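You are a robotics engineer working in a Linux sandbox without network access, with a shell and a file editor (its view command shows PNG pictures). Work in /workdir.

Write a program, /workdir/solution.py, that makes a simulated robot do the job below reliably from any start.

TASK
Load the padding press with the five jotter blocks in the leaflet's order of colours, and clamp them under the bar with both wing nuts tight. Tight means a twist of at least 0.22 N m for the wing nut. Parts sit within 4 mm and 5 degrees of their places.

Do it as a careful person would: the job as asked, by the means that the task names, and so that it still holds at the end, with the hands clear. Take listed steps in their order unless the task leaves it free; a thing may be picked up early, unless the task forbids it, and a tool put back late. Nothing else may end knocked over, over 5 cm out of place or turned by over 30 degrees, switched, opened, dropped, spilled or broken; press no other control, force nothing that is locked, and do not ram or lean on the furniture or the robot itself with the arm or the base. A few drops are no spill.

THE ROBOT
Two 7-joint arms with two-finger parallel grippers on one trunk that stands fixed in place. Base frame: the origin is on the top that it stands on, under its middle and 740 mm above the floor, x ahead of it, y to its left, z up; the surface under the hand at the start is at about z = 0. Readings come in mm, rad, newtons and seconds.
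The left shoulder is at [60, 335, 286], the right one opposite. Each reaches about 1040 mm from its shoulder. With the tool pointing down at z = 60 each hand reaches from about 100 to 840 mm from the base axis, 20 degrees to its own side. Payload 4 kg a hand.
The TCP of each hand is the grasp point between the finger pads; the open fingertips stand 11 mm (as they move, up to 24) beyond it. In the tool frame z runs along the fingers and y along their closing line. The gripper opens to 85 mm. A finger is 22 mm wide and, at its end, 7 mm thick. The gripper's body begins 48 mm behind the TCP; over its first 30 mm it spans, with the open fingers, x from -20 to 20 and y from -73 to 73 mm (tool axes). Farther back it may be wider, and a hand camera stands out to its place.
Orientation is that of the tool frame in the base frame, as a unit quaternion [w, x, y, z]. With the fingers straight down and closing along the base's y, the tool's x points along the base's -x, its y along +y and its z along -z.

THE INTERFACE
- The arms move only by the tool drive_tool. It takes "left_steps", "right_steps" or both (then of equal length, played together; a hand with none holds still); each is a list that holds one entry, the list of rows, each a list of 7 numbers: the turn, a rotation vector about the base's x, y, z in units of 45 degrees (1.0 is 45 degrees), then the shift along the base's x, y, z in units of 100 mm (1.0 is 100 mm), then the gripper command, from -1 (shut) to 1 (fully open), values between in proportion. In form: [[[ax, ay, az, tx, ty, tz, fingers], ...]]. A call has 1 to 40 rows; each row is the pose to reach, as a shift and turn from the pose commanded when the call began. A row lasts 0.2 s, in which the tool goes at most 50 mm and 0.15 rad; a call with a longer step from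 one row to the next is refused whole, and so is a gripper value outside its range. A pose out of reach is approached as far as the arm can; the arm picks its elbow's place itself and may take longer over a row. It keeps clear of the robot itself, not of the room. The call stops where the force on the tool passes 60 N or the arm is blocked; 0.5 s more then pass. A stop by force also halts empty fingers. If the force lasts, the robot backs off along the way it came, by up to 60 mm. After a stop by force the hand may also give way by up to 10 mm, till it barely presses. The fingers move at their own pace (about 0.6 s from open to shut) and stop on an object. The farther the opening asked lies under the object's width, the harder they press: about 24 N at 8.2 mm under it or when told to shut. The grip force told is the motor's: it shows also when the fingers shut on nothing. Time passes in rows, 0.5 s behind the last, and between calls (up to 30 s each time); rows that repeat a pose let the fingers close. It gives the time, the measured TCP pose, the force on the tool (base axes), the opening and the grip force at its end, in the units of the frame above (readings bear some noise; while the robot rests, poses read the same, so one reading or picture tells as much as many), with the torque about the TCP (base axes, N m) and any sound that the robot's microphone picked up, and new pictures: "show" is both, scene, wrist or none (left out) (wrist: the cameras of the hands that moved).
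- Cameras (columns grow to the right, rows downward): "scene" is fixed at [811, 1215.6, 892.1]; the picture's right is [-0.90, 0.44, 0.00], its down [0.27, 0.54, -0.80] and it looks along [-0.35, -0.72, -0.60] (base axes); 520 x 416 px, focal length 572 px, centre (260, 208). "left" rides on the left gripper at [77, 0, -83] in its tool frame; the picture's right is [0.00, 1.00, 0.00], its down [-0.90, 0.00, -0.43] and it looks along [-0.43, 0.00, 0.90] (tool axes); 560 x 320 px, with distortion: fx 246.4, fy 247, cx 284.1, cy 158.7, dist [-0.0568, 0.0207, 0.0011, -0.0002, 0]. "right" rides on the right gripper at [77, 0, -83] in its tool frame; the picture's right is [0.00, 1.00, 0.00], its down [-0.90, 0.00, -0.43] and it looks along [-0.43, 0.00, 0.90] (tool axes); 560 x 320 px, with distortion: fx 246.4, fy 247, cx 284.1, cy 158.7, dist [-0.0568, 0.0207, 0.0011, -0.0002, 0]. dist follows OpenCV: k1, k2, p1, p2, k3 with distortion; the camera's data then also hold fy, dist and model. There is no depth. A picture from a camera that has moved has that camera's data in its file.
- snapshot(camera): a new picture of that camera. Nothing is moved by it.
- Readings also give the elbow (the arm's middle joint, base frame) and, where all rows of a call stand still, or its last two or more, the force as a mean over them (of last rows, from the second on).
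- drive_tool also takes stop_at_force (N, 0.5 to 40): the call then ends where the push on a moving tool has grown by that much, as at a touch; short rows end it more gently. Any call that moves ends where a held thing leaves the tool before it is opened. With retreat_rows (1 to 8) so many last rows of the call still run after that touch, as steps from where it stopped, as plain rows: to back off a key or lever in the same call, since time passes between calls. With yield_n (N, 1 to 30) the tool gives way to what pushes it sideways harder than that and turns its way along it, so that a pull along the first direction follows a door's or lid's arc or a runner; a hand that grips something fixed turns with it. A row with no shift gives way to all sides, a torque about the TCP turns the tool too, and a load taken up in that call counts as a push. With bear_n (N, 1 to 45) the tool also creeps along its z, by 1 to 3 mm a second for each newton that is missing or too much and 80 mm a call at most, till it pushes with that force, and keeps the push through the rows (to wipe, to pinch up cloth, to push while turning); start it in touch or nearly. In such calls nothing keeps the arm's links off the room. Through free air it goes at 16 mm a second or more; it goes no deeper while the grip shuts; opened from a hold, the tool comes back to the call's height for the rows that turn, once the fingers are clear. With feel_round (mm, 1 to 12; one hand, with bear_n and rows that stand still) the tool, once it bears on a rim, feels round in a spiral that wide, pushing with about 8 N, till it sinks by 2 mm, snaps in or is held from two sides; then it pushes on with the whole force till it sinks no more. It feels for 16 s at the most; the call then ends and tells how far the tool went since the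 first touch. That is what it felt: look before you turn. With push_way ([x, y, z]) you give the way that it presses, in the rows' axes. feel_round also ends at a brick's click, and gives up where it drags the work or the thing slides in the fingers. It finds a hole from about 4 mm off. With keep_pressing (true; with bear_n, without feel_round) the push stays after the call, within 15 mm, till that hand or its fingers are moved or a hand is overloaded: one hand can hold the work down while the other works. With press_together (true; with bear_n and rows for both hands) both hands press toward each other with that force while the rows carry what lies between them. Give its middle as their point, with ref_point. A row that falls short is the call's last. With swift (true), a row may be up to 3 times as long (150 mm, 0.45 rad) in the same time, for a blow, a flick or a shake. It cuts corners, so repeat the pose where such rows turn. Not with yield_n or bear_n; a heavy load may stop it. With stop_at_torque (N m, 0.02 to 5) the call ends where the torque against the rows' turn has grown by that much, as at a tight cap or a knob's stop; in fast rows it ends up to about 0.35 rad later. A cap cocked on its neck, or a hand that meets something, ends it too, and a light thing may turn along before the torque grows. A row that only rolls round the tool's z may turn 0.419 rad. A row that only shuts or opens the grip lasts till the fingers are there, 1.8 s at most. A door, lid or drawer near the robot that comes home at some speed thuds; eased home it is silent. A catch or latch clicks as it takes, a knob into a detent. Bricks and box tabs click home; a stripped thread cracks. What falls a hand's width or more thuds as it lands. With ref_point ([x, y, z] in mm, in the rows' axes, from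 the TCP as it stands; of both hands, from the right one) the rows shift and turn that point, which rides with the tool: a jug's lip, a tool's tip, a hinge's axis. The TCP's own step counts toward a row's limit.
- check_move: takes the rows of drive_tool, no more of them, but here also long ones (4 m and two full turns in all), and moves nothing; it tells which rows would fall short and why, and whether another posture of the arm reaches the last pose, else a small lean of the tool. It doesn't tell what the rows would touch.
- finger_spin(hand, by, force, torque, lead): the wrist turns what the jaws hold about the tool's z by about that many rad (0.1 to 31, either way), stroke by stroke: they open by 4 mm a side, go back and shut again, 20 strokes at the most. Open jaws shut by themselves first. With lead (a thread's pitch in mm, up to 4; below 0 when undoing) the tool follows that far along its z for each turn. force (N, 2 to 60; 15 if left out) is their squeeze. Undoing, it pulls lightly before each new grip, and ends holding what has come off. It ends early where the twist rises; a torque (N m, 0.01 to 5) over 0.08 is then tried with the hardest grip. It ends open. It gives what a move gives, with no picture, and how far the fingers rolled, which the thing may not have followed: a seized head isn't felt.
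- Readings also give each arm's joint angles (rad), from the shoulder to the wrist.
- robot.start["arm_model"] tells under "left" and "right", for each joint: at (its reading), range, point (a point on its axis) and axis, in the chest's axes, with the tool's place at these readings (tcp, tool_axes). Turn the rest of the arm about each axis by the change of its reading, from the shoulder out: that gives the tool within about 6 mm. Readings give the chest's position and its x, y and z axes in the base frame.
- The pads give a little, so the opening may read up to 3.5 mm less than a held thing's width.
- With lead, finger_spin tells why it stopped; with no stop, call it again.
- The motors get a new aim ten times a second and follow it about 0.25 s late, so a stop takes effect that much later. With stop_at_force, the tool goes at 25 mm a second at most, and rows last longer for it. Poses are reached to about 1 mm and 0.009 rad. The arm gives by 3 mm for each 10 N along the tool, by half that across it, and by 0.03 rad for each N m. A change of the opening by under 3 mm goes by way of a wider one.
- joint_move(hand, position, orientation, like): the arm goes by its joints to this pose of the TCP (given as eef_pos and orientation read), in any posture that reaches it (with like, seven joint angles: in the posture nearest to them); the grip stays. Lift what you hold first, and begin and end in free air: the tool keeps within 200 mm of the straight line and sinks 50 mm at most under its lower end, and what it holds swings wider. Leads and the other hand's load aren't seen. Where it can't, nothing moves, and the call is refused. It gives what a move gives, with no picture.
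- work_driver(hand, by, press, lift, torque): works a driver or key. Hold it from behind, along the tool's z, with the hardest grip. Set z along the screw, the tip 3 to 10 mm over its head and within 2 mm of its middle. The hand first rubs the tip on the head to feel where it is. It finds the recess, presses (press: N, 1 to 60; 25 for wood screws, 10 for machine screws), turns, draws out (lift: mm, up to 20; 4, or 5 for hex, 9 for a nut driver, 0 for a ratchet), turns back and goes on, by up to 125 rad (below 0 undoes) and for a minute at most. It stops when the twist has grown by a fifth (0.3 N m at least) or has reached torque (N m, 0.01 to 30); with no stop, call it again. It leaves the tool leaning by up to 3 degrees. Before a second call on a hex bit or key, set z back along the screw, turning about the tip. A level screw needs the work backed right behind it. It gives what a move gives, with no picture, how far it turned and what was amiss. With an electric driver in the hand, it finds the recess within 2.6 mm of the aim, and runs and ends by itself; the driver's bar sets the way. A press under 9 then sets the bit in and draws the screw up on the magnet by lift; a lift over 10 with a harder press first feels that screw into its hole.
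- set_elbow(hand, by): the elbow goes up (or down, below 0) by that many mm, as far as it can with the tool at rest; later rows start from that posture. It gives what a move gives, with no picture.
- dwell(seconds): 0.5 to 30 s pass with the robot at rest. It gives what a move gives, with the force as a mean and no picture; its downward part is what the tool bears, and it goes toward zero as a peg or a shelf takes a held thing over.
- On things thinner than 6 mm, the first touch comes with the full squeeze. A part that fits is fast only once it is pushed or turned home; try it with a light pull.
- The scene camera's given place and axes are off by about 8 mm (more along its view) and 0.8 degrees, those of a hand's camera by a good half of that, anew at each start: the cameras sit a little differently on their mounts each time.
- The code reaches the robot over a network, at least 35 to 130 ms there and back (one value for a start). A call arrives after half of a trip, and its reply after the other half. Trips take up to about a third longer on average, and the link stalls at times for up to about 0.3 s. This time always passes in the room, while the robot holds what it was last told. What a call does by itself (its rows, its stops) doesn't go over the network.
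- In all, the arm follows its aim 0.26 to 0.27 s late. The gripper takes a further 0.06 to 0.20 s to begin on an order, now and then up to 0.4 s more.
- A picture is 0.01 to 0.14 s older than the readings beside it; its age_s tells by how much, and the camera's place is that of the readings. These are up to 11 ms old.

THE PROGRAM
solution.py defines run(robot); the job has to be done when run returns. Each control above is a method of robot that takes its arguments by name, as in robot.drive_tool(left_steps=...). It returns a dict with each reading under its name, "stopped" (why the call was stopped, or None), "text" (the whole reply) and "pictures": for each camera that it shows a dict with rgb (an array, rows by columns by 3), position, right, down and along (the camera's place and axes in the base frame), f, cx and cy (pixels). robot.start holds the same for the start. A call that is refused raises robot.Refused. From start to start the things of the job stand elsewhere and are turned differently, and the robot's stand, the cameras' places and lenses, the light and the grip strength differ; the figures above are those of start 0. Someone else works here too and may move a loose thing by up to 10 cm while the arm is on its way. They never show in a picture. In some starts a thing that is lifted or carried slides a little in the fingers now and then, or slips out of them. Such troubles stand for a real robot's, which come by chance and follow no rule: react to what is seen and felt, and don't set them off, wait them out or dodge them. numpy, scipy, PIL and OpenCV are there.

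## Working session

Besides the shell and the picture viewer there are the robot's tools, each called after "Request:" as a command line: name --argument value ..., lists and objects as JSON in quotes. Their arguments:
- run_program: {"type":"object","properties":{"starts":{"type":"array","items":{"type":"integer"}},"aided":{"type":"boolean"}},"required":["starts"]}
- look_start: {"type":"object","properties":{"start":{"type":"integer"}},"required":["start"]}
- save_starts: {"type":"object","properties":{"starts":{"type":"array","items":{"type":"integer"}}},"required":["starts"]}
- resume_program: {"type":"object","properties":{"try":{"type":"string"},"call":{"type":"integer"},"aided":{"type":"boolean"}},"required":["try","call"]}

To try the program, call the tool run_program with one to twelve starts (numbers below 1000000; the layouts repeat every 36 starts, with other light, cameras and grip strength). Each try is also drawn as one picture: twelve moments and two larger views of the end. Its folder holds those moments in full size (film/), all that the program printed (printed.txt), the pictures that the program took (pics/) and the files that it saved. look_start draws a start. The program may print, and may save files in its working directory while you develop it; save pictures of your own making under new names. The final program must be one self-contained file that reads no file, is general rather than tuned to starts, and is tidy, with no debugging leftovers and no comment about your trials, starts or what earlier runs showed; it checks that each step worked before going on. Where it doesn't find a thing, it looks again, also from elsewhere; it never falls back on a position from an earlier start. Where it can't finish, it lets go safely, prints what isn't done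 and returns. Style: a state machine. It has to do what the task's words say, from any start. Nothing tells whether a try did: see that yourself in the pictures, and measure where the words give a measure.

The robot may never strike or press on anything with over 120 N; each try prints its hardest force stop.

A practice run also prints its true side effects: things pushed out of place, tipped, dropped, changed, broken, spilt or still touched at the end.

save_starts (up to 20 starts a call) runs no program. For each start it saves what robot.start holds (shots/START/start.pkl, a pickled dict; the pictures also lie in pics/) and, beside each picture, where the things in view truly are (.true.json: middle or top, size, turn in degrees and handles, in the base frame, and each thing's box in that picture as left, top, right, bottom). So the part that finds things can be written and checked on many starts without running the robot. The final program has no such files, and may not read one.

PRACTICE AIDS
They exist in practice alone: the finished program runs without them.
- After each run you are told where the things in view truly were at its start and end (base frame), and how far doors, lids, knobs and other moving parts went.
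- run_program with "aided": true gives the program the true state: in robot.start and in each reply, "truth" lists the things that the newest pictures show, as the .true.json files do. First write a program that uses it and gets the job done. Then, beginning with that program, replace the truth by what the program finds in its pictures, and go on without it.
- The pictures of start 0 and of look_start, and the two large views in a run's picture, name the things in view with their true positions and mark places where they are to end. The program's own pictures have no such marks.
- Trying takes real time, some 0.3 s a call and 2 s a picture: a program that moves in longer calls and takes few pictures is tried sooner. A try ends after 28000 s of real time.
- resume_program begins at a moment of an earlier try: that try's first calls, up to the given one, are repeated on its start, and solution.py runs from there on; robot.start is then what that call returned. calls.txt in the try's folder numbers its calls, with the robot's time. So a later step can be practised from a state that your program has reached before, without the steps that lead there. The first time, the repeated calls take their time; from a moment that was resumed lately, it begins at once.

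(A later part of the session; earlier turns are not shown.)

Request:
resume_program --try "015_start0" --call 293

```text
start 0: the program ran to its end; ended at 909 s after 196 calls; force stops 0; side effects: none; picture: runs/016_start0/film.png
truly, at the start (base frame, mm): jotter block middle [513.0, 239.0, 8.0], turned -83.0 degrees; jotter block middle [67.0, 194.0, 8.0], turned -44.0 degrees; jotter block middle [376.0, 432.0, 8.0], turned 81.0 degrees; jotter block middle [615.0, 385.0, 8.0], turned 140.0 degrees; jotter block middle [528.0, 535.0, 8.0], turned 12.0 degrees; pressing bar middle [267.0, 22.0, 9.0], turned -178.0 degrees; wing nut middle [241.0, -149.0, 11.0], turned -87.0 degrees; leaflet middle [589.0, 5.0, 133.0], turned -145.0 degrees
truly, at the end (base frame, mm): jotter block middle [300.0, 195.0, 25.0], turned -135.0 degrees; jotter block middle [300.0, 195.0, 41.0], turned -135.0 degrees; jotter block middle [300.0, 196.0, 57.0], turned 45.0 degrees; jotter block middle [300.0, 196.0, 73.0], turned 45.0 degrees; jotter block middle [300.0, 196.0, 89.0], turned 46.0 degrees; pressing bar middle [300.0, 196.0, 106.0], turned -135.0 degrees; wing nut middle [244.0, 138.0, 126.0], turned 128.0 degrees; wing nut middle [357.0, 251.0, 126.0], turned -43.0 degrees; leaflet middle [589.0, 5.0, 133.0], turned -145.0 degrees; glue bottle middle [237.0, -477.0, 88.0], turned -135.0 degrees
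```

```bash
cd /workdir; d=$(ls -d runs/016*); grep -v '^  #' $d/log.txt | cut -c1-300; grep -i 'crack\|click\|thud\|stopped' $d/log.txt | head
```

```text
NUT 0 h 117.38 dz -0.8 w 17.4 [0.03 0.03 0.04 0.04 0.02 0.08 0.02 0.05 0.04 0.   0.02 0.04] 
NUT 1 h 116.38 dz -0.5 w 17.9 [ 0.02 -0.03 -0.01  0.05  0.01  0.01  0.01  0.02  0.02  0.05  0.04  0.04] 
NUT 0 h 116.75 dz -0.6 w 16.8 [0.01 0.02 0.03 0.04 0.03 0.01 0.02 0.06 0.01 0.02 0.03 0.02] 
NUT 1 h 115.75 dz -0.6 w 18.2 [ 0.07 -0.06  0.02  0.01  0.04  0.02 -0.01  0.02  0.03  0.03  0.04  0.03] 
NUT 0 h 116.13 dz -0.5 w 16.7 [0.06 0.03 0.04 0.03 0.04 0.03 0.03 0.04 0.01 0.04 0.01 0.05] 
NUT 1 h 115.13 dz -0.5 w 16.6 [0.01 0.07 0.04 0.08 0.05 0.07 0.09 0.07 0.   0.08 0.11 0.14] 
NUT 0 h 115.50 dz -1.0 w 16.9 [-0.02  0.01  0.05  0.09  0.03  0.04  0.06  0.05  0.04  0.07  0.06  0.08] 
NUT 1 h 114.86 dz -0.1 w 17.0 [0.17 0.22 0.23 0.27 0.34] 
NUT 0 h 114.88 dz -0.8 w 17.7 [ 0.08  0.11  0.11  0.11  0.19  0.25  0.22  0.06 -0.02  0.24  0.3   0.24] 
NUT 1 h 114.81 dz 0.0 w 17.7 [0.47] 
NUT 0 h 114.82 dz -0.4 w 21.8 [1.17] 
NUT 1 h 114.76 dz 0.0 w 17.7 [0.56] 
NUT 0 h 114.77 dz -0.5 w 30.3 [2.18] 
NUT 1 h 114.71 dz -0.2 w 20.6 [1.19] 
SAVED end 489
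```

```bash
cd /workdir; ls; wc -l src/* exp/* tools/*; cat tools/build.sh; cat src/00_head.py src/10_parts.py
```

```text
__pycache__
exp
pics
runs
shots
solution.py
src
start0
tools
view
   87 src/00_head.py
   72 src/10_parts.py
   77 src/20_chain.py
  119 src/22_body.py
  153 src/30_view.py
   81 src/35_fit.py
   91 src/40_find.py
   24 src/42_slab.py
   75 src/44_nut.py
  169 src/50_arm.py
   76 exp/base.py
   33 exp/e1.py
   68 exp/e2.py
   47 exp/e3.py
   32 exp/e4.py
   29 exp/e5.py
   59 exp/e6.py
   68 exp/e7.py
    3 tools/build.sh
   26 tools/colstat.py
   21 tools/common.py
   86 tools/dims.py
   38 tools/dims2.py
   20 tools/fake.py
   37 tools/lib.py
   11 tools/mont.py
   11 tools/montage.py
    0 tools/press_rough.json
    8 tools/t.py
   33 tools/t_map.py
   13 tools/t_press0.py
 1667 total
#!/bin/bash
# usage: build.sh [experiment file]
cd /workdir; cat src/*.py $1 > solution.py; python3 -m py_compile solution.py && wc -l solution.py
"""Load the padding press with five jotter blocks and clamp them with the bar and two wing nuts.

Lengths are in mm, angles in rad, forces in N.  A pose is a 4 x 4 matrix in the base frame.
"""
import copy
import functools
import itertools

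import cv2
import numpy as np
from scipy import ndimage
from scipy.optimize import least_squares
from scipy.spatial.transform import Rotation

HANDS = ("left", "right")
UP = np.array([0.0, 0.0, 1.0])


# ---------------------------------------------------------------- poses

def pose(position=(0, 0, 0), turn=(0, 0, 0)):
    """A pose from a position and a rotation vector."""
    T = np.eye(4)
    T[:3, :3] = Rotation.from_rotvec(turn).as_matrix()
    T[:3, 3] = position
    return T


def flat(x, y, z=0.0, yaw=0.0):
    """The pose of a thing that lies level."""
    return pose((x, y, z), (0, 0, yaw))


def pointing_down(position, yaw, lean=0.0):
    """A tool pose; the camera is on the side opposite to yaw and a lean lifts it."""
    return flat(*position, yaw) @ pose(turn=(0, np.pi + lean, 0))


def shifted(T, shift):
    T = T.copy()
    T[:3, 3] += shift
    return T


def apply(T, points):
    return np.asarray(points, float) @ T[:3, :3].T + T[:3, 3]


def inverse(T):
    return np.linalg.inv(T)


def yaw_of(T):
    return np.arctan2(T[1, 0], T[0, 0])


def tilt_of(T):
    return np.arccos(np.clip(T[2, 2], -1, 1))


def turn_between(A, B):
    """The rotation vector, in base axes, that takes pose A to pose B."""
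    return Rotation.from_matrix(B[:3, :3] @ A[:3, :3].T).as_rotvec()


def wrap(angle, period=2 * np.pi):
    return (angle + period / 2) % period - period / 2


def norm(v):
    return np.linalg.norm(v, axis=-1)


def unit(v):
    return v / np.maximum(norm(v), 1e-9)[..., None]


def grid(*axes):
    return np.array(list(itertools.product(*axes)), float)


def spins(axis, angles):
    """Rotation matrices about one unit axis."""
    K = np.cross(np.eye(3), axis)
    s, c = np.sin(angles)[:, None, None], np.cos(angles)[:, None, None]
    return np.eye(3) + s * K + (1 - c) * (K @ K)


# ---------------------------------------------------------------- the things of the job

class Box:
    """A box in a thing's own frame, from its lowest to its highest corner."""

    def __init__(self, low, high, colour=None, holes=()):
        self.low, self.high = np.minimum(low, high) * 1.0, np.maximum(low, high) * 1.0
        self.middle, self.half = (self.low + self.high) / 2, (self.high - self.low) / 2
        self.colour, self.holes = colour, holes

    def corners(self):
        return grid(*zip(self.low, self.high))

    def distance(self, points):
        d = np.abs(points - self.middle) - self.half
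        return norm(np.maximum(d, 0)) + np.minimum(d.max(-1), 0)

    def entry(self, eye, ways):
        """How far along each way from the eye the box is met; infinite where it is missed."""
        ways = np.where(np.abs(ways) < 1e-9, 1e-9, ways)
        a, b = (self.low - eye) / ways, (self.high - eye) / ways
        near, far = np.minimum(a, b).max(-1), np.maximum(a, b).min(-1)
        return np.where((near < far) & (far > 0), near, np.inf)

    @functools.lru_cache(maxsize=None)
    def edges(self, step):
        """Points along the edges, each with the edge's direction and its two faces' normals."""
        found = []
        for k in range(3):
            i, j = (k + 1) % 3, (k + 2) % 3
            count = max(int(2 * self.half[k] / step), 1)
            for si, sj in grid((-1, 1), (-1, 1)):
                first, second = si * np.eye(3)[i], sj * np.eye(3)[j]
                for t in (np.arange(count) + 0.5) / count * 2 - 1:
                    offset = (first + second + t * np.eye(3)[k]) * self.half
                    found.append((self.middle + offset, np.eye(3)[k], first, second))
        for (x, radius), angle in itertools.product(self.holes, np.radians(range(0, 360, 18))):
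            out = np.array([np.cos(angle), np.sin(angle), 0])
            found.append(((x, 0, self.high[2]) + radius * out, np.cross(UP, out), UP, -out))
        return np.array(found)


# A loose part's frame lies in the middle of its underside, x along its length.
BLOCK = Box((-55, -27.5, 0), (55, 27.5, 16))
BAR = Box((-100, -24, 0), (100, 24, 18), "brown", holes=[(-80, 6), (80, 6)])
NUT = Box((-20.5, -9, 0), (20.5, 9, 22))
HUB_TOP, HUB_RADIUS, BORE_RADIUS, PITCH = 10.3, 8.3, 4.1, 1.25
WING = np.array([(7.0, 10.3), (12.5, 21.5), (18.7, 21.5), (20.5, 16.0), (10.0, 2.5)])

# The press's frame lies on the bench under its middle; the guides are on its +y side.
PLATE_TOP, GUIDE_TOP, STUD_TOP, STUD_X = 16.0, 94.0, 122.5, 80.0
PLATE = Box((-110, -55, 0), (110, 60, PLATE_TOP), "tan")
GUIDES = [Box((s * x0, y0, PLATE_TOP), (s * 66, y1, GUIDE_TOP), "brown")
          for s in (-1, 1) for x0, y0, y1 in ((34, 28.5, 40.4), (56.5, 4, 30))]
STUDS = [Box((s * STUD_X - 4, -4, PLATE_TOP), (s * STUD_X + 4, 4, STUD_TOP)) for s in (-1, 1)]
PRESS = [PLATE] + GUIDES + STUDS

# Where things may lie and where the arms may go, in the press's frame.
BENCH = Box((-640, -315, -40), (640, 420, 0))
WALLS = [Box((-2000, 525, -900), (2000, 1500, 2000)), Box((780, -2000, -900), (1800, 2000, 2000)),
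         Box((-2000, -400, -900), (-840, 2000, 300)), Box((-620, 380, 0), (-320, 525, 30)),
         Box((475, 385, 0), (565, 525, 185))]

# The leaflet's frame lies on the bench under the middle of the sheet's lower edge.
SHEET_POSE = pose((0, 0, 6), (np.radians(60), 0, 0))
SHEET = Box((-210, -6, -5), (210, 297, 0))
LEAFLET_ZONE = Box((-400, 30, 0), (400, 525, 268))
LEAFLET_FOOT = Box((-210, 70, 0), (210, 195, 120))
PANELS = grid((188, 55), (-160, -80, 0, 80, 160))[:, ::-1]
STEP_ICONS = [(-55, 254), (25, 254), (105, 254), (185, 254), (-135, 123)]
```

```bash
cd /workdir; cat src/20_chain.py src/22_body.py
```

```text
# ---------------------------------------------------------------- arm kinematics

class Chain:
    """Forward and inverse kinematics of one arm, from the robot's own arm model."""

    def __init__(self, model, chest):
        self.limits = np.array(model["range"], float)
        self.points = np.array(model["point"] + [model["tcp"]], float) + chest
        self.axes = unit(np.array(model["axis"] + model["tool_axes"], float))
        for j in range(6, -1, -1):
            R = spins(self.axes[j], np.array([-model["at"][j]]))[0]
            self.points[j + 1:] = (self.points[j + 1:] - self.points[j]) @ R.T + self.points[j]
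            self.axes[j + 1:] = self.axes[j + 1:] @ R.T
        self.tool = self.axes[7:].T
        self.signs = np.sign(self.axes[:7, 1] + self.axes[:7, 2])
        self.shoulder = np.r_[self.points[0, :2], self.points[1, 2]]
        self.upper, self.fore, self.hand = np.diff(self.points[[1, 3, 5, 7], 2])

    def forward(self, Q):
        """Joint points (the last is the TCP), joint axes and tool rotations for rows of angles."""
        Q = np.atleast_2d(Q)
        R = np.tile(np.eye(3), (len(Q), 1, 1))
        points, axes = [np.tile(self.points[0], (len(Q), 1))], []
        for j in range(7):
            axes.append(R @ self.axes[j])
            R = R @ spins(self.axes[j], Q[:, j])
            points.append(points[-1] + R @ (self.points[j + 1] - self.points[j]))
        return np.stack(points, 1), np.stack(axes, 1), R @ self.tool

    def settle(self, Q, T):
        """The postures nearest to Q that put the tool at T, and which of them do."""
        Q = np.atleast_2d(Q).copy()
        for _ in range(6):
            points, axes, R = self.forward(Q)
            turn = Rotation.from_matrix(T[:3, :3] @ R.transpose(0, 2, 1)).as_rotvec()
            error = np.c_[(T[:3, 3] - points[:, 7]) / 300, turn]
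            J = np.concatenate([np.cross(axes, points[:, 7:] - points[:, :7]) / 300, axes], 2)
            damped = J.transpose(0, 2, 1) @ J + 1e-4 * np.eye(6)
            Q += np.clip((J @ np.linalg.solve(damped, error[..., None]))[..., 0], -0.4, 0.4)
        return Q, (norm(error) < 0.003) & (self.slack(Q) > 0.04)

    def slack(self, Q):
        """How far the joint nearest to its end is from it."""
        return np.minimum(Q - self.limits[:, 0], self.limits[:, 1] - Q).min(-1)

    def postures(self, T, swivels=np.radians([0, -20, 20, -40, 40, -60, 60, -80, 80])):
        """Postures with the elbow up that reach T, and how far each one's elbow is swung aside."""
        reach = T[:3, 3] - self.hand * T[:3, 2] - self.shoulder
        d = norm(reach)
        cos_elbow = (d * d - self.upper ** 2 - self.fore ** 2) / (2 * self.upper * self.fore)
        if not np.cos(self.limits[3, 1]) < cos_elbow < 0.97:
            return np.zeros((0, 7)), np.zeros(0)
        along = reach / d
        side = unit(np.cross(UP, along))
        a = (d * d + self.upper ** 2 - self.fore ** 2) / (2 * d)
        out = np.outer(np.cos(swivels), np.cross(along, side)) + np.outer(np.sin(swivels), side)
        z = (a * along + np.sqrt(self.upper ** 2 - a * a) * out) / self.upper
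        y = np.cross(out, along)
        upper = np.stack([np.cross(y, z), y, z], 2)
        elbow = np.full(len(z), np.arccos(cos_elbow))
        wrist = (upper @ spins(np.eye(3)[1], elbow)).transpose(0, 2, 1) @ T[:3, :3] @ self.tool.T
        Q = [np.c_[self.ball_joint(upper, s), elbow, self.ball_joint(wrist, 1)] for s in (1, -1)]
        Q, swing = np.vstack(Q) * self.signs, np.abs(np.tile(swivels, 2))
        keep = (np.abs(Q[:, 2]) < 2.2) & (self.slack(Q) > -0.1)
        if not keep.any():
            return Q[keep], swing[keep]
        Q, good = self.settle(Q[keep], T)
        return Q[good], swing[keep][good]

    @staticmethod
    def ball_joint(R, sign):
        """The z-y-z angles of rotations, with a middle angle of the given sign."""
        first = np.arctan2(sign * R[:, 1, 2], sign * R[:, 0, 2])
        last = np.arctan2(sign * R[:, 2, 1], -sign * R[:, 2, 0])
        return np.c_[first, sign * np.arccos(np.clip(R[:, 2, 2], -1, 1)), last]


# ---------------------------------------------------------------- the robot's shape and the room

def beads(start, end, radius, count):
    """A row of spheres (x, y, z, radius)."""
    return np.c_[np.linspace(start, end, count), np.full(count, radius)]


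MAST = np.vstack([[(0, 0, 25, 56), (0, 0, 70, 45), (-115, 0, 870, 90)],
                  beads((-80, 0, 110), (60, 0, 110), 33, 6), beads((0, 0, 130), (-155, 0, 770), 24, 22)])
# Spheres along an arm: the joint point that each follows, its share of the way to the next, its radius.
LINKS = np.array([(1, .3, 52), (1, .65, 50), (2, 0, 50), (2, .35, 50), (2, .7, 52), (3, 0, 62),
                  (3, .35, 50), (3, .65, 46), (4, 0, 44), (4, .5, 44), (5, 0, 52), (5, .35, 46), (5, .7, 44)])


def fingertip(opening):
    """How far the fingertips stand beyond the TCP."""
    return 24.0 - 13.0 * (opening / 85.0) ** 2.4


def hand_spheres(opening):
    """The gripper and its cameras, in the tool frame."""
    y, z = opening / 2, fingertip(opening)
    finger = np.array([(-6, y + 3, z - 5, 5.5), (6, y + 3, z - 5, 5.5), (-4, y + 5, z - 16, 8),
                       (4, y + 5, z - 16, 8), (0, y + 11, z - 33, 14), (0, y + 10, z - 54, 20),
                       (0, 32 + y / 2, -66, 21), (0, 18, -70, 24), (80, 8, -94, 25), (48, 22, -165, 27)])
    body = [(0, 0, -105, 42), (0, 0, -145, 42), (52, 0, -122, 20)]
    return np.vstack([finger, finger * (1, -1, 1, 1), body])


def placed(T, spheres):
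    return np.c_[apply(T, spheres[:, :3]), spheres[:, 3]]


def arm_spheres(chain, Q, hand):
    """The moving part of an arm for rows of joint angles, and the tool rotations."""
    points, _, R = chain.forward(Q)
    first = LINKS[:, 0].astype(int)
    links = points[:, first] + LINKS[:, 1, None] * (points[:, first + 1] - points[:, first])
    centres = np.concatenate([links, hand[:, :3] @ R.transpose(0, 2, 1) + points[:, 7:]], 1)
    radii = np.broadcast_to(np.r_[LINKS[:, 2], hand[:, 3]], centres.shape[:2])
    return np.dstack([centres, radii]), R


def pedestal(chain):
    return np.vstack([beads(chain.shoulder * (1, 1, 0.1), chain.shoulder * (1, 1, 0.85), 52, 6), [*chain.shoulder, 62]])


def gaps(a, b):
    """The least gap between two sets of spheres, for each leading index."""
    squares = ((a[..., :3] ** 2).sum(-1)[..., None] + (b[..., :3] ** 2).sum(-1)[..., None, :]
               - 2 * a[..., :3] @ np.swapaxes(b[..., :3], -1, -2))
    return (np.sqrt(np.maximum(squares, 0)) - a[..., 3, None] - b[..., None, :, 3]).min((-1, -2))


def box_gaps(spheres, solids):
    """The least gap between spheres and solids (pose, box), for each leading index."""
    least = np.full(spheres.shape[:-2], np.inf)
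    for T, box in solids:
        local = (spheres[..., :3] - T[:3, 3]) @ T[:3, :3]
        least = np.minimum(least, (box.distance(local) - spheres[..., 3]).min(-1))
    return least


class Space:
    """The room that one arm has, and ways through it."""

    def __init__(self, chain, hand, robot_parts, solids):
        self.chain, self.hand, self.robot_parts, self.solids = chain, hand, robot_parts, solids

    def clearance(self, Q):
        spheres, _ = arm_spheres(self.chain, Q, self.hand)
        wrist_on = spheres[:, len(LINKS) - 3:]
        own = np.minimum(gaps(wrist_on, pedestal(self.chain)), gaps(wrist_on, spheres[:, :4]))
        return np.minimum.reduce([own, gaps(spheres, self.robot_parts), box_gaps(spheres, self.solids)])

    def passable(self, a, b, margin, steepest):
        Q = np.linspace(a, b, int(np.abs(b - a).max() / 0.035) + 2)
        return self.clearance(Q).min() >= margin and -self.chain.forward(Q)[2][:, 2, 2].max() >= steepest

    def route(self, start, goal, rng, margin=18.0):
        """Postures to pass from start to goal with the tool kept downward, or None."""
        ends = np.array([start, goal])
        points, _, R = self.chain.forward(ends)
        rule = (min(margin, self.clearance(ends).min() - 2), min(0.87, -R[:, 2, 2].max() - 0.05))
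        if self.passable(start, goal, *rule):
            return [goal]
        nodes, links = [start, goal], {0: set(), 1: set()}
        for attempt in range(260):
            spread = min(attempt / 80, 1.0)
            near = attempt % 2
            position = points[near, 7] + (points[1 - near, 7] - points[near, 7]) * rng.uniform(0, spread)
            position += rng.normal(0, 25 + 170 * spread, 3) * (1, 1, 0) + UP * rng.uniform(0, 100 + 200 * spread)
            yaw = np.arctan2(-R[near, 1, 0], -R[near, 0, 0]) + rng.normal(0, 0.3 + 1.7 * spread)
            Q, _ = self.chain.postures(pointing_down(position, yaw), rng.normal(0, 0.4, 2))
            Q = Q[self.clearance(Q) >= rule[0]] if len(Q) else Q
            if not len(Q):
                continue
            q = Q[norm(Q - ends[near]).argmin()]
            others = {0, 1} | set(np.argsort(norm(np.array(nodes) - q))[:5])
            links[len(nodes)] = {k for k in others if self.passable(nodes[k], q, *rule)}
            for k in links[len(nodes)]:
                links[k].add(len(nodes))
            nodes.append(q)
            way = shortest_way(links)
            if way:
                return [nodes[k] for k in way[1:]]
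        return None


def shortest_way(links):
    """The fewest links from node 0 to node 1."""
    ways, front = {0: [0]}, [0]
    for node in front:
        for other in sorted(links[node] - ways.keys()):
            ways[other] = ways[node] + [other]
            front.append(other)
    return ways.get(1)
```

```bash
cd /workdir; cat src/30_view.py src/35_fit.py
```

```text
# ---------------------------------------------------------------- pictures

# Hue range in degrees and least saturation, once the bench is balanced to grey.
COLOURS = {"blue": (190, 222, 0.27), "green": (88, 150, 0.2), "yellow": (44.5, 80, 0.2),
           "orange": (23, 44.5, 0.27), "pink": (280, 350, 0.16),
           "tan": (24.5, 44.5, 0.27), "brown": (5, 24, 0.27)}


class Camera:
    """A lens at a pose."""

    def __init__(self, lens, T):
        self.size = np.array(lens["rgb"].shape[1::-1])
        self.focal = np.array([lens["f"], lens.get("fy", lens["f"])], float)
        self.centre = np.array([lens["cx"], lens["cy"]], float)
        self.dist = np.array(lens.get("dist", np.zeros(5)), float)
        self.pose = T
        self.hidden = np.zeros(lens["rgb"].shape[:2], np.uint8)

    @property
    def eye(self):
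        return self.pose[:3, 3]

    def project(self, points, camera=None):
        """Pixels of points; those outside the lens's field land far off the picture."""
        camera = self.pose if camera is None else camera
        local = (np.asarray(points, float) - camera[:3, 3]) @ camera[:3, :3]
        depth = np.maximum(local[..., 2], 1e-3)
        x, y = np.clip(local[..., 0] / depth, -9, 9), np.clip(local[..., 1] / depth, -9, 9)
        r2 = np.minimum(x * x + y * y, 3.0)
        k1, k2, p1, p2, k3 = self.dist
        radial = 1 + r2 * (k1 + r2 * (k2 + r2 * k3))
        bent = np.stack([x * radial + 2 * p1 * x * y + p2 * (r2 + 2 * x * x),
                         y * radial + 2 * p2 * x * y + p1 * (r2 + 2 * y * y)], -1)
        return bent * self.focal + self.centre

    def rays(self, uv):
        K = np.array([[self.focal[0], 0, self.centre[0]], [0, self.focal[1], self.centre[1]], [0, 0, 1]])
        xy = cv2.undistortPoints(np.asarray(uv, float).reshape(-1, 1, 2), K, self.dist)[:, 0]
        return np.c_[xy, np.ones(len(xy))] @ self.pose[:3, :3].T

    def on_level(self, uv, z):
        """Where the pixels' rays meet a level plane."""
        rays = self.rays(uv)
        return self.eye + rays * ((z - self.eye[2]) / np.minimum(rays[:, 2], -1e-3))[:, None]

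    def hide(self, spheres):
        """Mark the pixels that some spheres cover."""
        ways = spheres[:, :3] - self.eye
        ahead = ways @ self.pose[:3, 2] > 1.2 * spheres[:, 3]
        ways, radii = ways[ahead], spheres[ahead, 3]
        a = unit(np.cross(ways, self.pose[:3, 0]))
        b = unit(np.cross(ways, a))
        ring = np.exp(1j * np.linspace(0, 2 * np.pi, 10, endpoint=False))[:, None]
        rims = (ways + self.eye)[:, None] + 1.1 * radii[:, None, None] * (ring.real * a[:, None] + ring.imag * b[:, None])
        for outline in self.project(rims):
            cv2.fillConvexPoly(self.hidden, outline.round().astype(np.int32), 1)

    def without(self, solids):
        """This camera with the pixels that some solids cover left out."""
        other = copy.copy(self)
        other.hidden = self.hidden.copy()
        for T, box in solids:
            points = apply(T, np.vstack([box.corners(), box.edges(12.0)[:, 0]]))
            points = points[unit(points - self.eye) @ self.pose[:3, 2] > 0.4]
            if len(points) > 2:
                cv2.fillConvexPoly(other.hidden, cv2.convexHull(self.project(points).round().astype(np.int32)), 1)
        return other

    def shows(self, uv, border=1):
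        """Which pixels are in the picture and not covered by the robot."""
        inside = ((uv > border) & (uv < self.size - 1 - border)).all(-1)
        at = np.where(inside[..., None], uv + 0.5, 0).astype(int)
        return inside & (self.hidden[at[..., 1], at[..., 0]] == 0)

    def sees(self, points, solids=(), border=1):
        """Which points are in the picture with nothing in front of them."""
        seen = self.shows(self.project(points), border)
        for T, box in solids:
            eye = apply(inverse(T), self.eye)
            seen &= box.entry(eye, apply(inverse(T), points) - eye) > 0.99
        return seen


def told_pose(picture):
    axes = np.array([picture["right"], picture["down"], picture["along"]], float).T
    return pose(picture["position"], Rotation.from_matrix(axes).as_rotvec())


def read(image, uv):
    """Interpolated values of an image at pixels."""
    at = np.asarray(uv, np.float32).reshape(-1, 2)
    rows = np.resize(at, (len(at) // 1000 + 1, 1000, 2))
    values = cv2.remap(image, rows, None, cv2.INTER_LINEAR, borderMode=cv2.BORDER_REPLICATE)
    return values.reshape((-1,) + image.shape[2:])[:len(at)].reshape(uv.shape[:-1] + image.shape[2:])


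class View(Camera):
    """A picture, with the bench balanced to a middle grey."""

    def __init__(self, picture, name, correction=np.eye(4)):
        self.name, self.told = name, told_pose(picture)
        super().__init__(picture, self.told @ correction)
        rgb = np.asarray(picture["rgb"], np.float32)
        self.rgb = rgb * self.gains(rgb[::5, ::5].reshape(-1, 3))
        self.hsv = cv2.cvtColor(cv2.GaussianBlur(self.rgb, (0, 0), 0.7), cv2.COLOR_RGB2HSV)
        red, green, blue = cv2.split(self.rgb)
        self.tones = np.dstack([(red + green + blue) / 3, red - green, (red + green) / 2 - blue])
        self.patches = {}

    @staticmethod
    def gains(colours):
        low, high = colours.min(1), colours.max(1)
        greys = colours[(low > 50) & (high < 245) & (high - low < 0.22 * high)]
        if len(greys) < 50:
            return np.ones(3, np.float32)
        warmth = greys[:, 0] / greys[:, 1]
        bench = np.median(greys[np.abs(warmth - np.percentile(warmth, 30)) < 0.025], 0)
        return (128 / bench).astype(np.float32)

    def light(self):
        return cv2.GaussianBlur(np.log(self.tones[..., 0] + 20), (0, 0), 0.8)

    def grain(self):
        """The direction across edges, as cosine and sine of its double angle, faded where they are faint."""
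        gy, gx = np.gradient(self.light)
        return np.dstack([gx * gx - gy * gy, 2 * gx * gy]) / (gx * gx + gy * gy + 0.03 ** 2)[..., None]

    def mask(self, colour):
        low, high, saturation = COLOURS[colour]
        hue, sat, value = cv2.split(self.hsv)
        return (hue > low) & (hue < high) & (sat > saturation) & (value > 35)

    def patch(self, colour):
        """A colour's mask with soft edges."""
        if colour not in self.patches:
            self.patches[colour] = cv2.GaussianBlur(self.mask(colour).astype(np.float32), (0, 0), 0.8)
        return self.patches[colour]

    def blobs(self, colour, z, least_pixels=25):
        """Patches of a colour as rectangles on a level: pose, length, width, and whether cut off."""
        mask = cv2.morphologyEx((self.mask(colour) > self.hidden).astype(np.uint8), cv2.MORPH_OPEN, np.ones((3, 3)))
        for outline in cv2.findContours(mask, cv2.RETR_EXTERNAL, cv2.CHAIN_APPROX_NONE)[0]:
            if cv2.contourArea(outline) < least_pixels:
                continue
            uv = outline[:, 0].astype(float)
            (x, y), (a, b), angle = cv2.minAreaRect(self.on_level(uv, z)[:, :2].astype(np.float32))
            whole = self.shows(uv + 2 * unit(uv - uv.mean(0))).mean() > 0.97
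            yield flat(x, y, 0, np.radians(angle + 90 * (b > a))), max(a, b), min(a, b), not whole



# ---------------------------------------------------------------- fitting shapes to edges

ROUGH, FINE = (14, 14, 10, 7, 5), (3, 2, 2)


def edge_marks(view, T, box, reach, solids):
    """Where a picture shows a box's edges, within reach pixels of where they are expected.

    A long reach goes by the outline of the box's colour, a short one by any sharp step.
    Gives the edge points, the ways across them in the picture, the places along those, and weights.
    """
    points, along, first, second = box.edges(4.0).transpose(1, 0, 2)
    to_eye = unit(apply(inverse(T), view.eye) - points)
    a, b = (to_eye * first).sum(1), (to_eye * second).sum(1)
    rough = reach > max(FINE)
    if rough:
        keep = (a * b < 0) & (box.distance(points + second) > 0.5)
    else:
        keep = (np.maximum(a, b) > 0.05) & (points[:, 2] > box.low[2])
    keep &= view.sees(apply(T, points + 0.3 * (first + second)), solids, 3)
    points, along, outward = points[keep], along[keep], (first + second)[keep]
    uv = view.project(apply(T, points))
    tangent = view.project(apply(T, points + along)) - uv
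    weight, tangent = np.minimum(norm(tangent), 1.0), unit(tangent)
    across = tangent[:, ::-1] * (1, -1)
    across *= np.sign(((view.project(apply(T, points + outward)) - uv) * across).sum(1))[:, None]
    if not len(points):
        return points, across, weight, weight
    steps = np.linspace(-reach - 1, reach + 1, 45)
    strip = uv[:, None, None] + steps[:, None, None] * across[:, None, None] + [[-1.5], [0], [1.5]] * tangent[:, None, None]
    if rough:
        profile = read(view.patch(box.colour), strip).mean(2)
        strength = np.maximum(profile[:, :-4] - profile[:, 4:], 0) * 2 * view.shows(strip[:, 4:, 1])
    else:
        profile = read(view.tones, strip).mean(2)
        strength = norm(profile[:, :-8] - profile[:, 8:]) / 20
    steps = steps[(45 - strength.shape[1]) // 2:][:strength.shape[1]]
    peak = (strength * np.exp(-0.5 * (steps / reach) ** 2)).argmax(1)
    height = strength[np.arange(len(peak)), peak]
    crest = np.maximum(strength - height[:, None] / 2, 0) * (np.abs(steps - steps[peak, None]) < 1.3)
    place = (uv * across).sum(1) + crest @ steps / (crest.sum(1) + 1e-9)
    found = (height > 0.25) & (peak > 0) & (peak < len(steps) - 1)
    return points, across, place, weight * np.minimum(height, 1) * found + 1e-9


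def fit(views, boxes, T, spread, solids=(), reaches=ROUGH + FINE, mount_spread=np.zeros(6)):
    """Move a shape from pose T until its edges lie on those in the views.

    The spreads tell how far off the pose and the cameras' common mount may be, in their own axes.
    Gives the pose, the change of the mount, and the share and the number of edge points that agree.
    """
    spread, x = np.r_[spread, mount_spread], np.zeros(12)
    free, cameras = np.flatnonzero(spread), [view.pose for view in views]

    def poses(x):
        change = x * spread
        return T @ pose(change[:3], change[3:6]), pose(change[6:9], change[9:])

    def misses(x):
        thing, mount = poses(x)
        return np.concatenate([(view.project(apply(thing, points), camera @ mount) * across).sum(1) - place
                               for view, camera, (points, across, place, _) in zip(views, cameras, marks)])

    for reach in reaches:
        thing = poses(x)[0]
        hiding = list(solids) + [(thing, box) for box in boxes]
        marks = [[np.concatenate(part) for part in zip(*[edge_marks(view, thing, box, reach, hiding)
                                                         for box in boxes if box.colour])] for view in views]
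        trust, miss = np.concatenate([mark[3] for mark in marks]), misses(x)
        J = np.array([(misses(x + 1e-3 * np.eye(12)[k]) - miss) / 1e-3 for k in free]).T
        step = np.zeros(len(free))
        for scale in reach * np.geomspace(1, 0.25, 8):
            weight = trust / (scale ** 2 + (miss + J @ step) ** 2) / 4
            step = np.linalg.solve(J.T @ (J * weight[:, None]) + np.eye(len(free)), -J.T @ (weight * miss) - x[free])
        x[free] += step
        for view, camera in zip(views, cameras):
            view.pose = camera @ poses(x)[1]
    agree = (np.abs(misses(x)) < 1.0) & (trust > 0.05)
    return *poses(x), agree.sum() / max(len(agree), 1), agree.sum()
```

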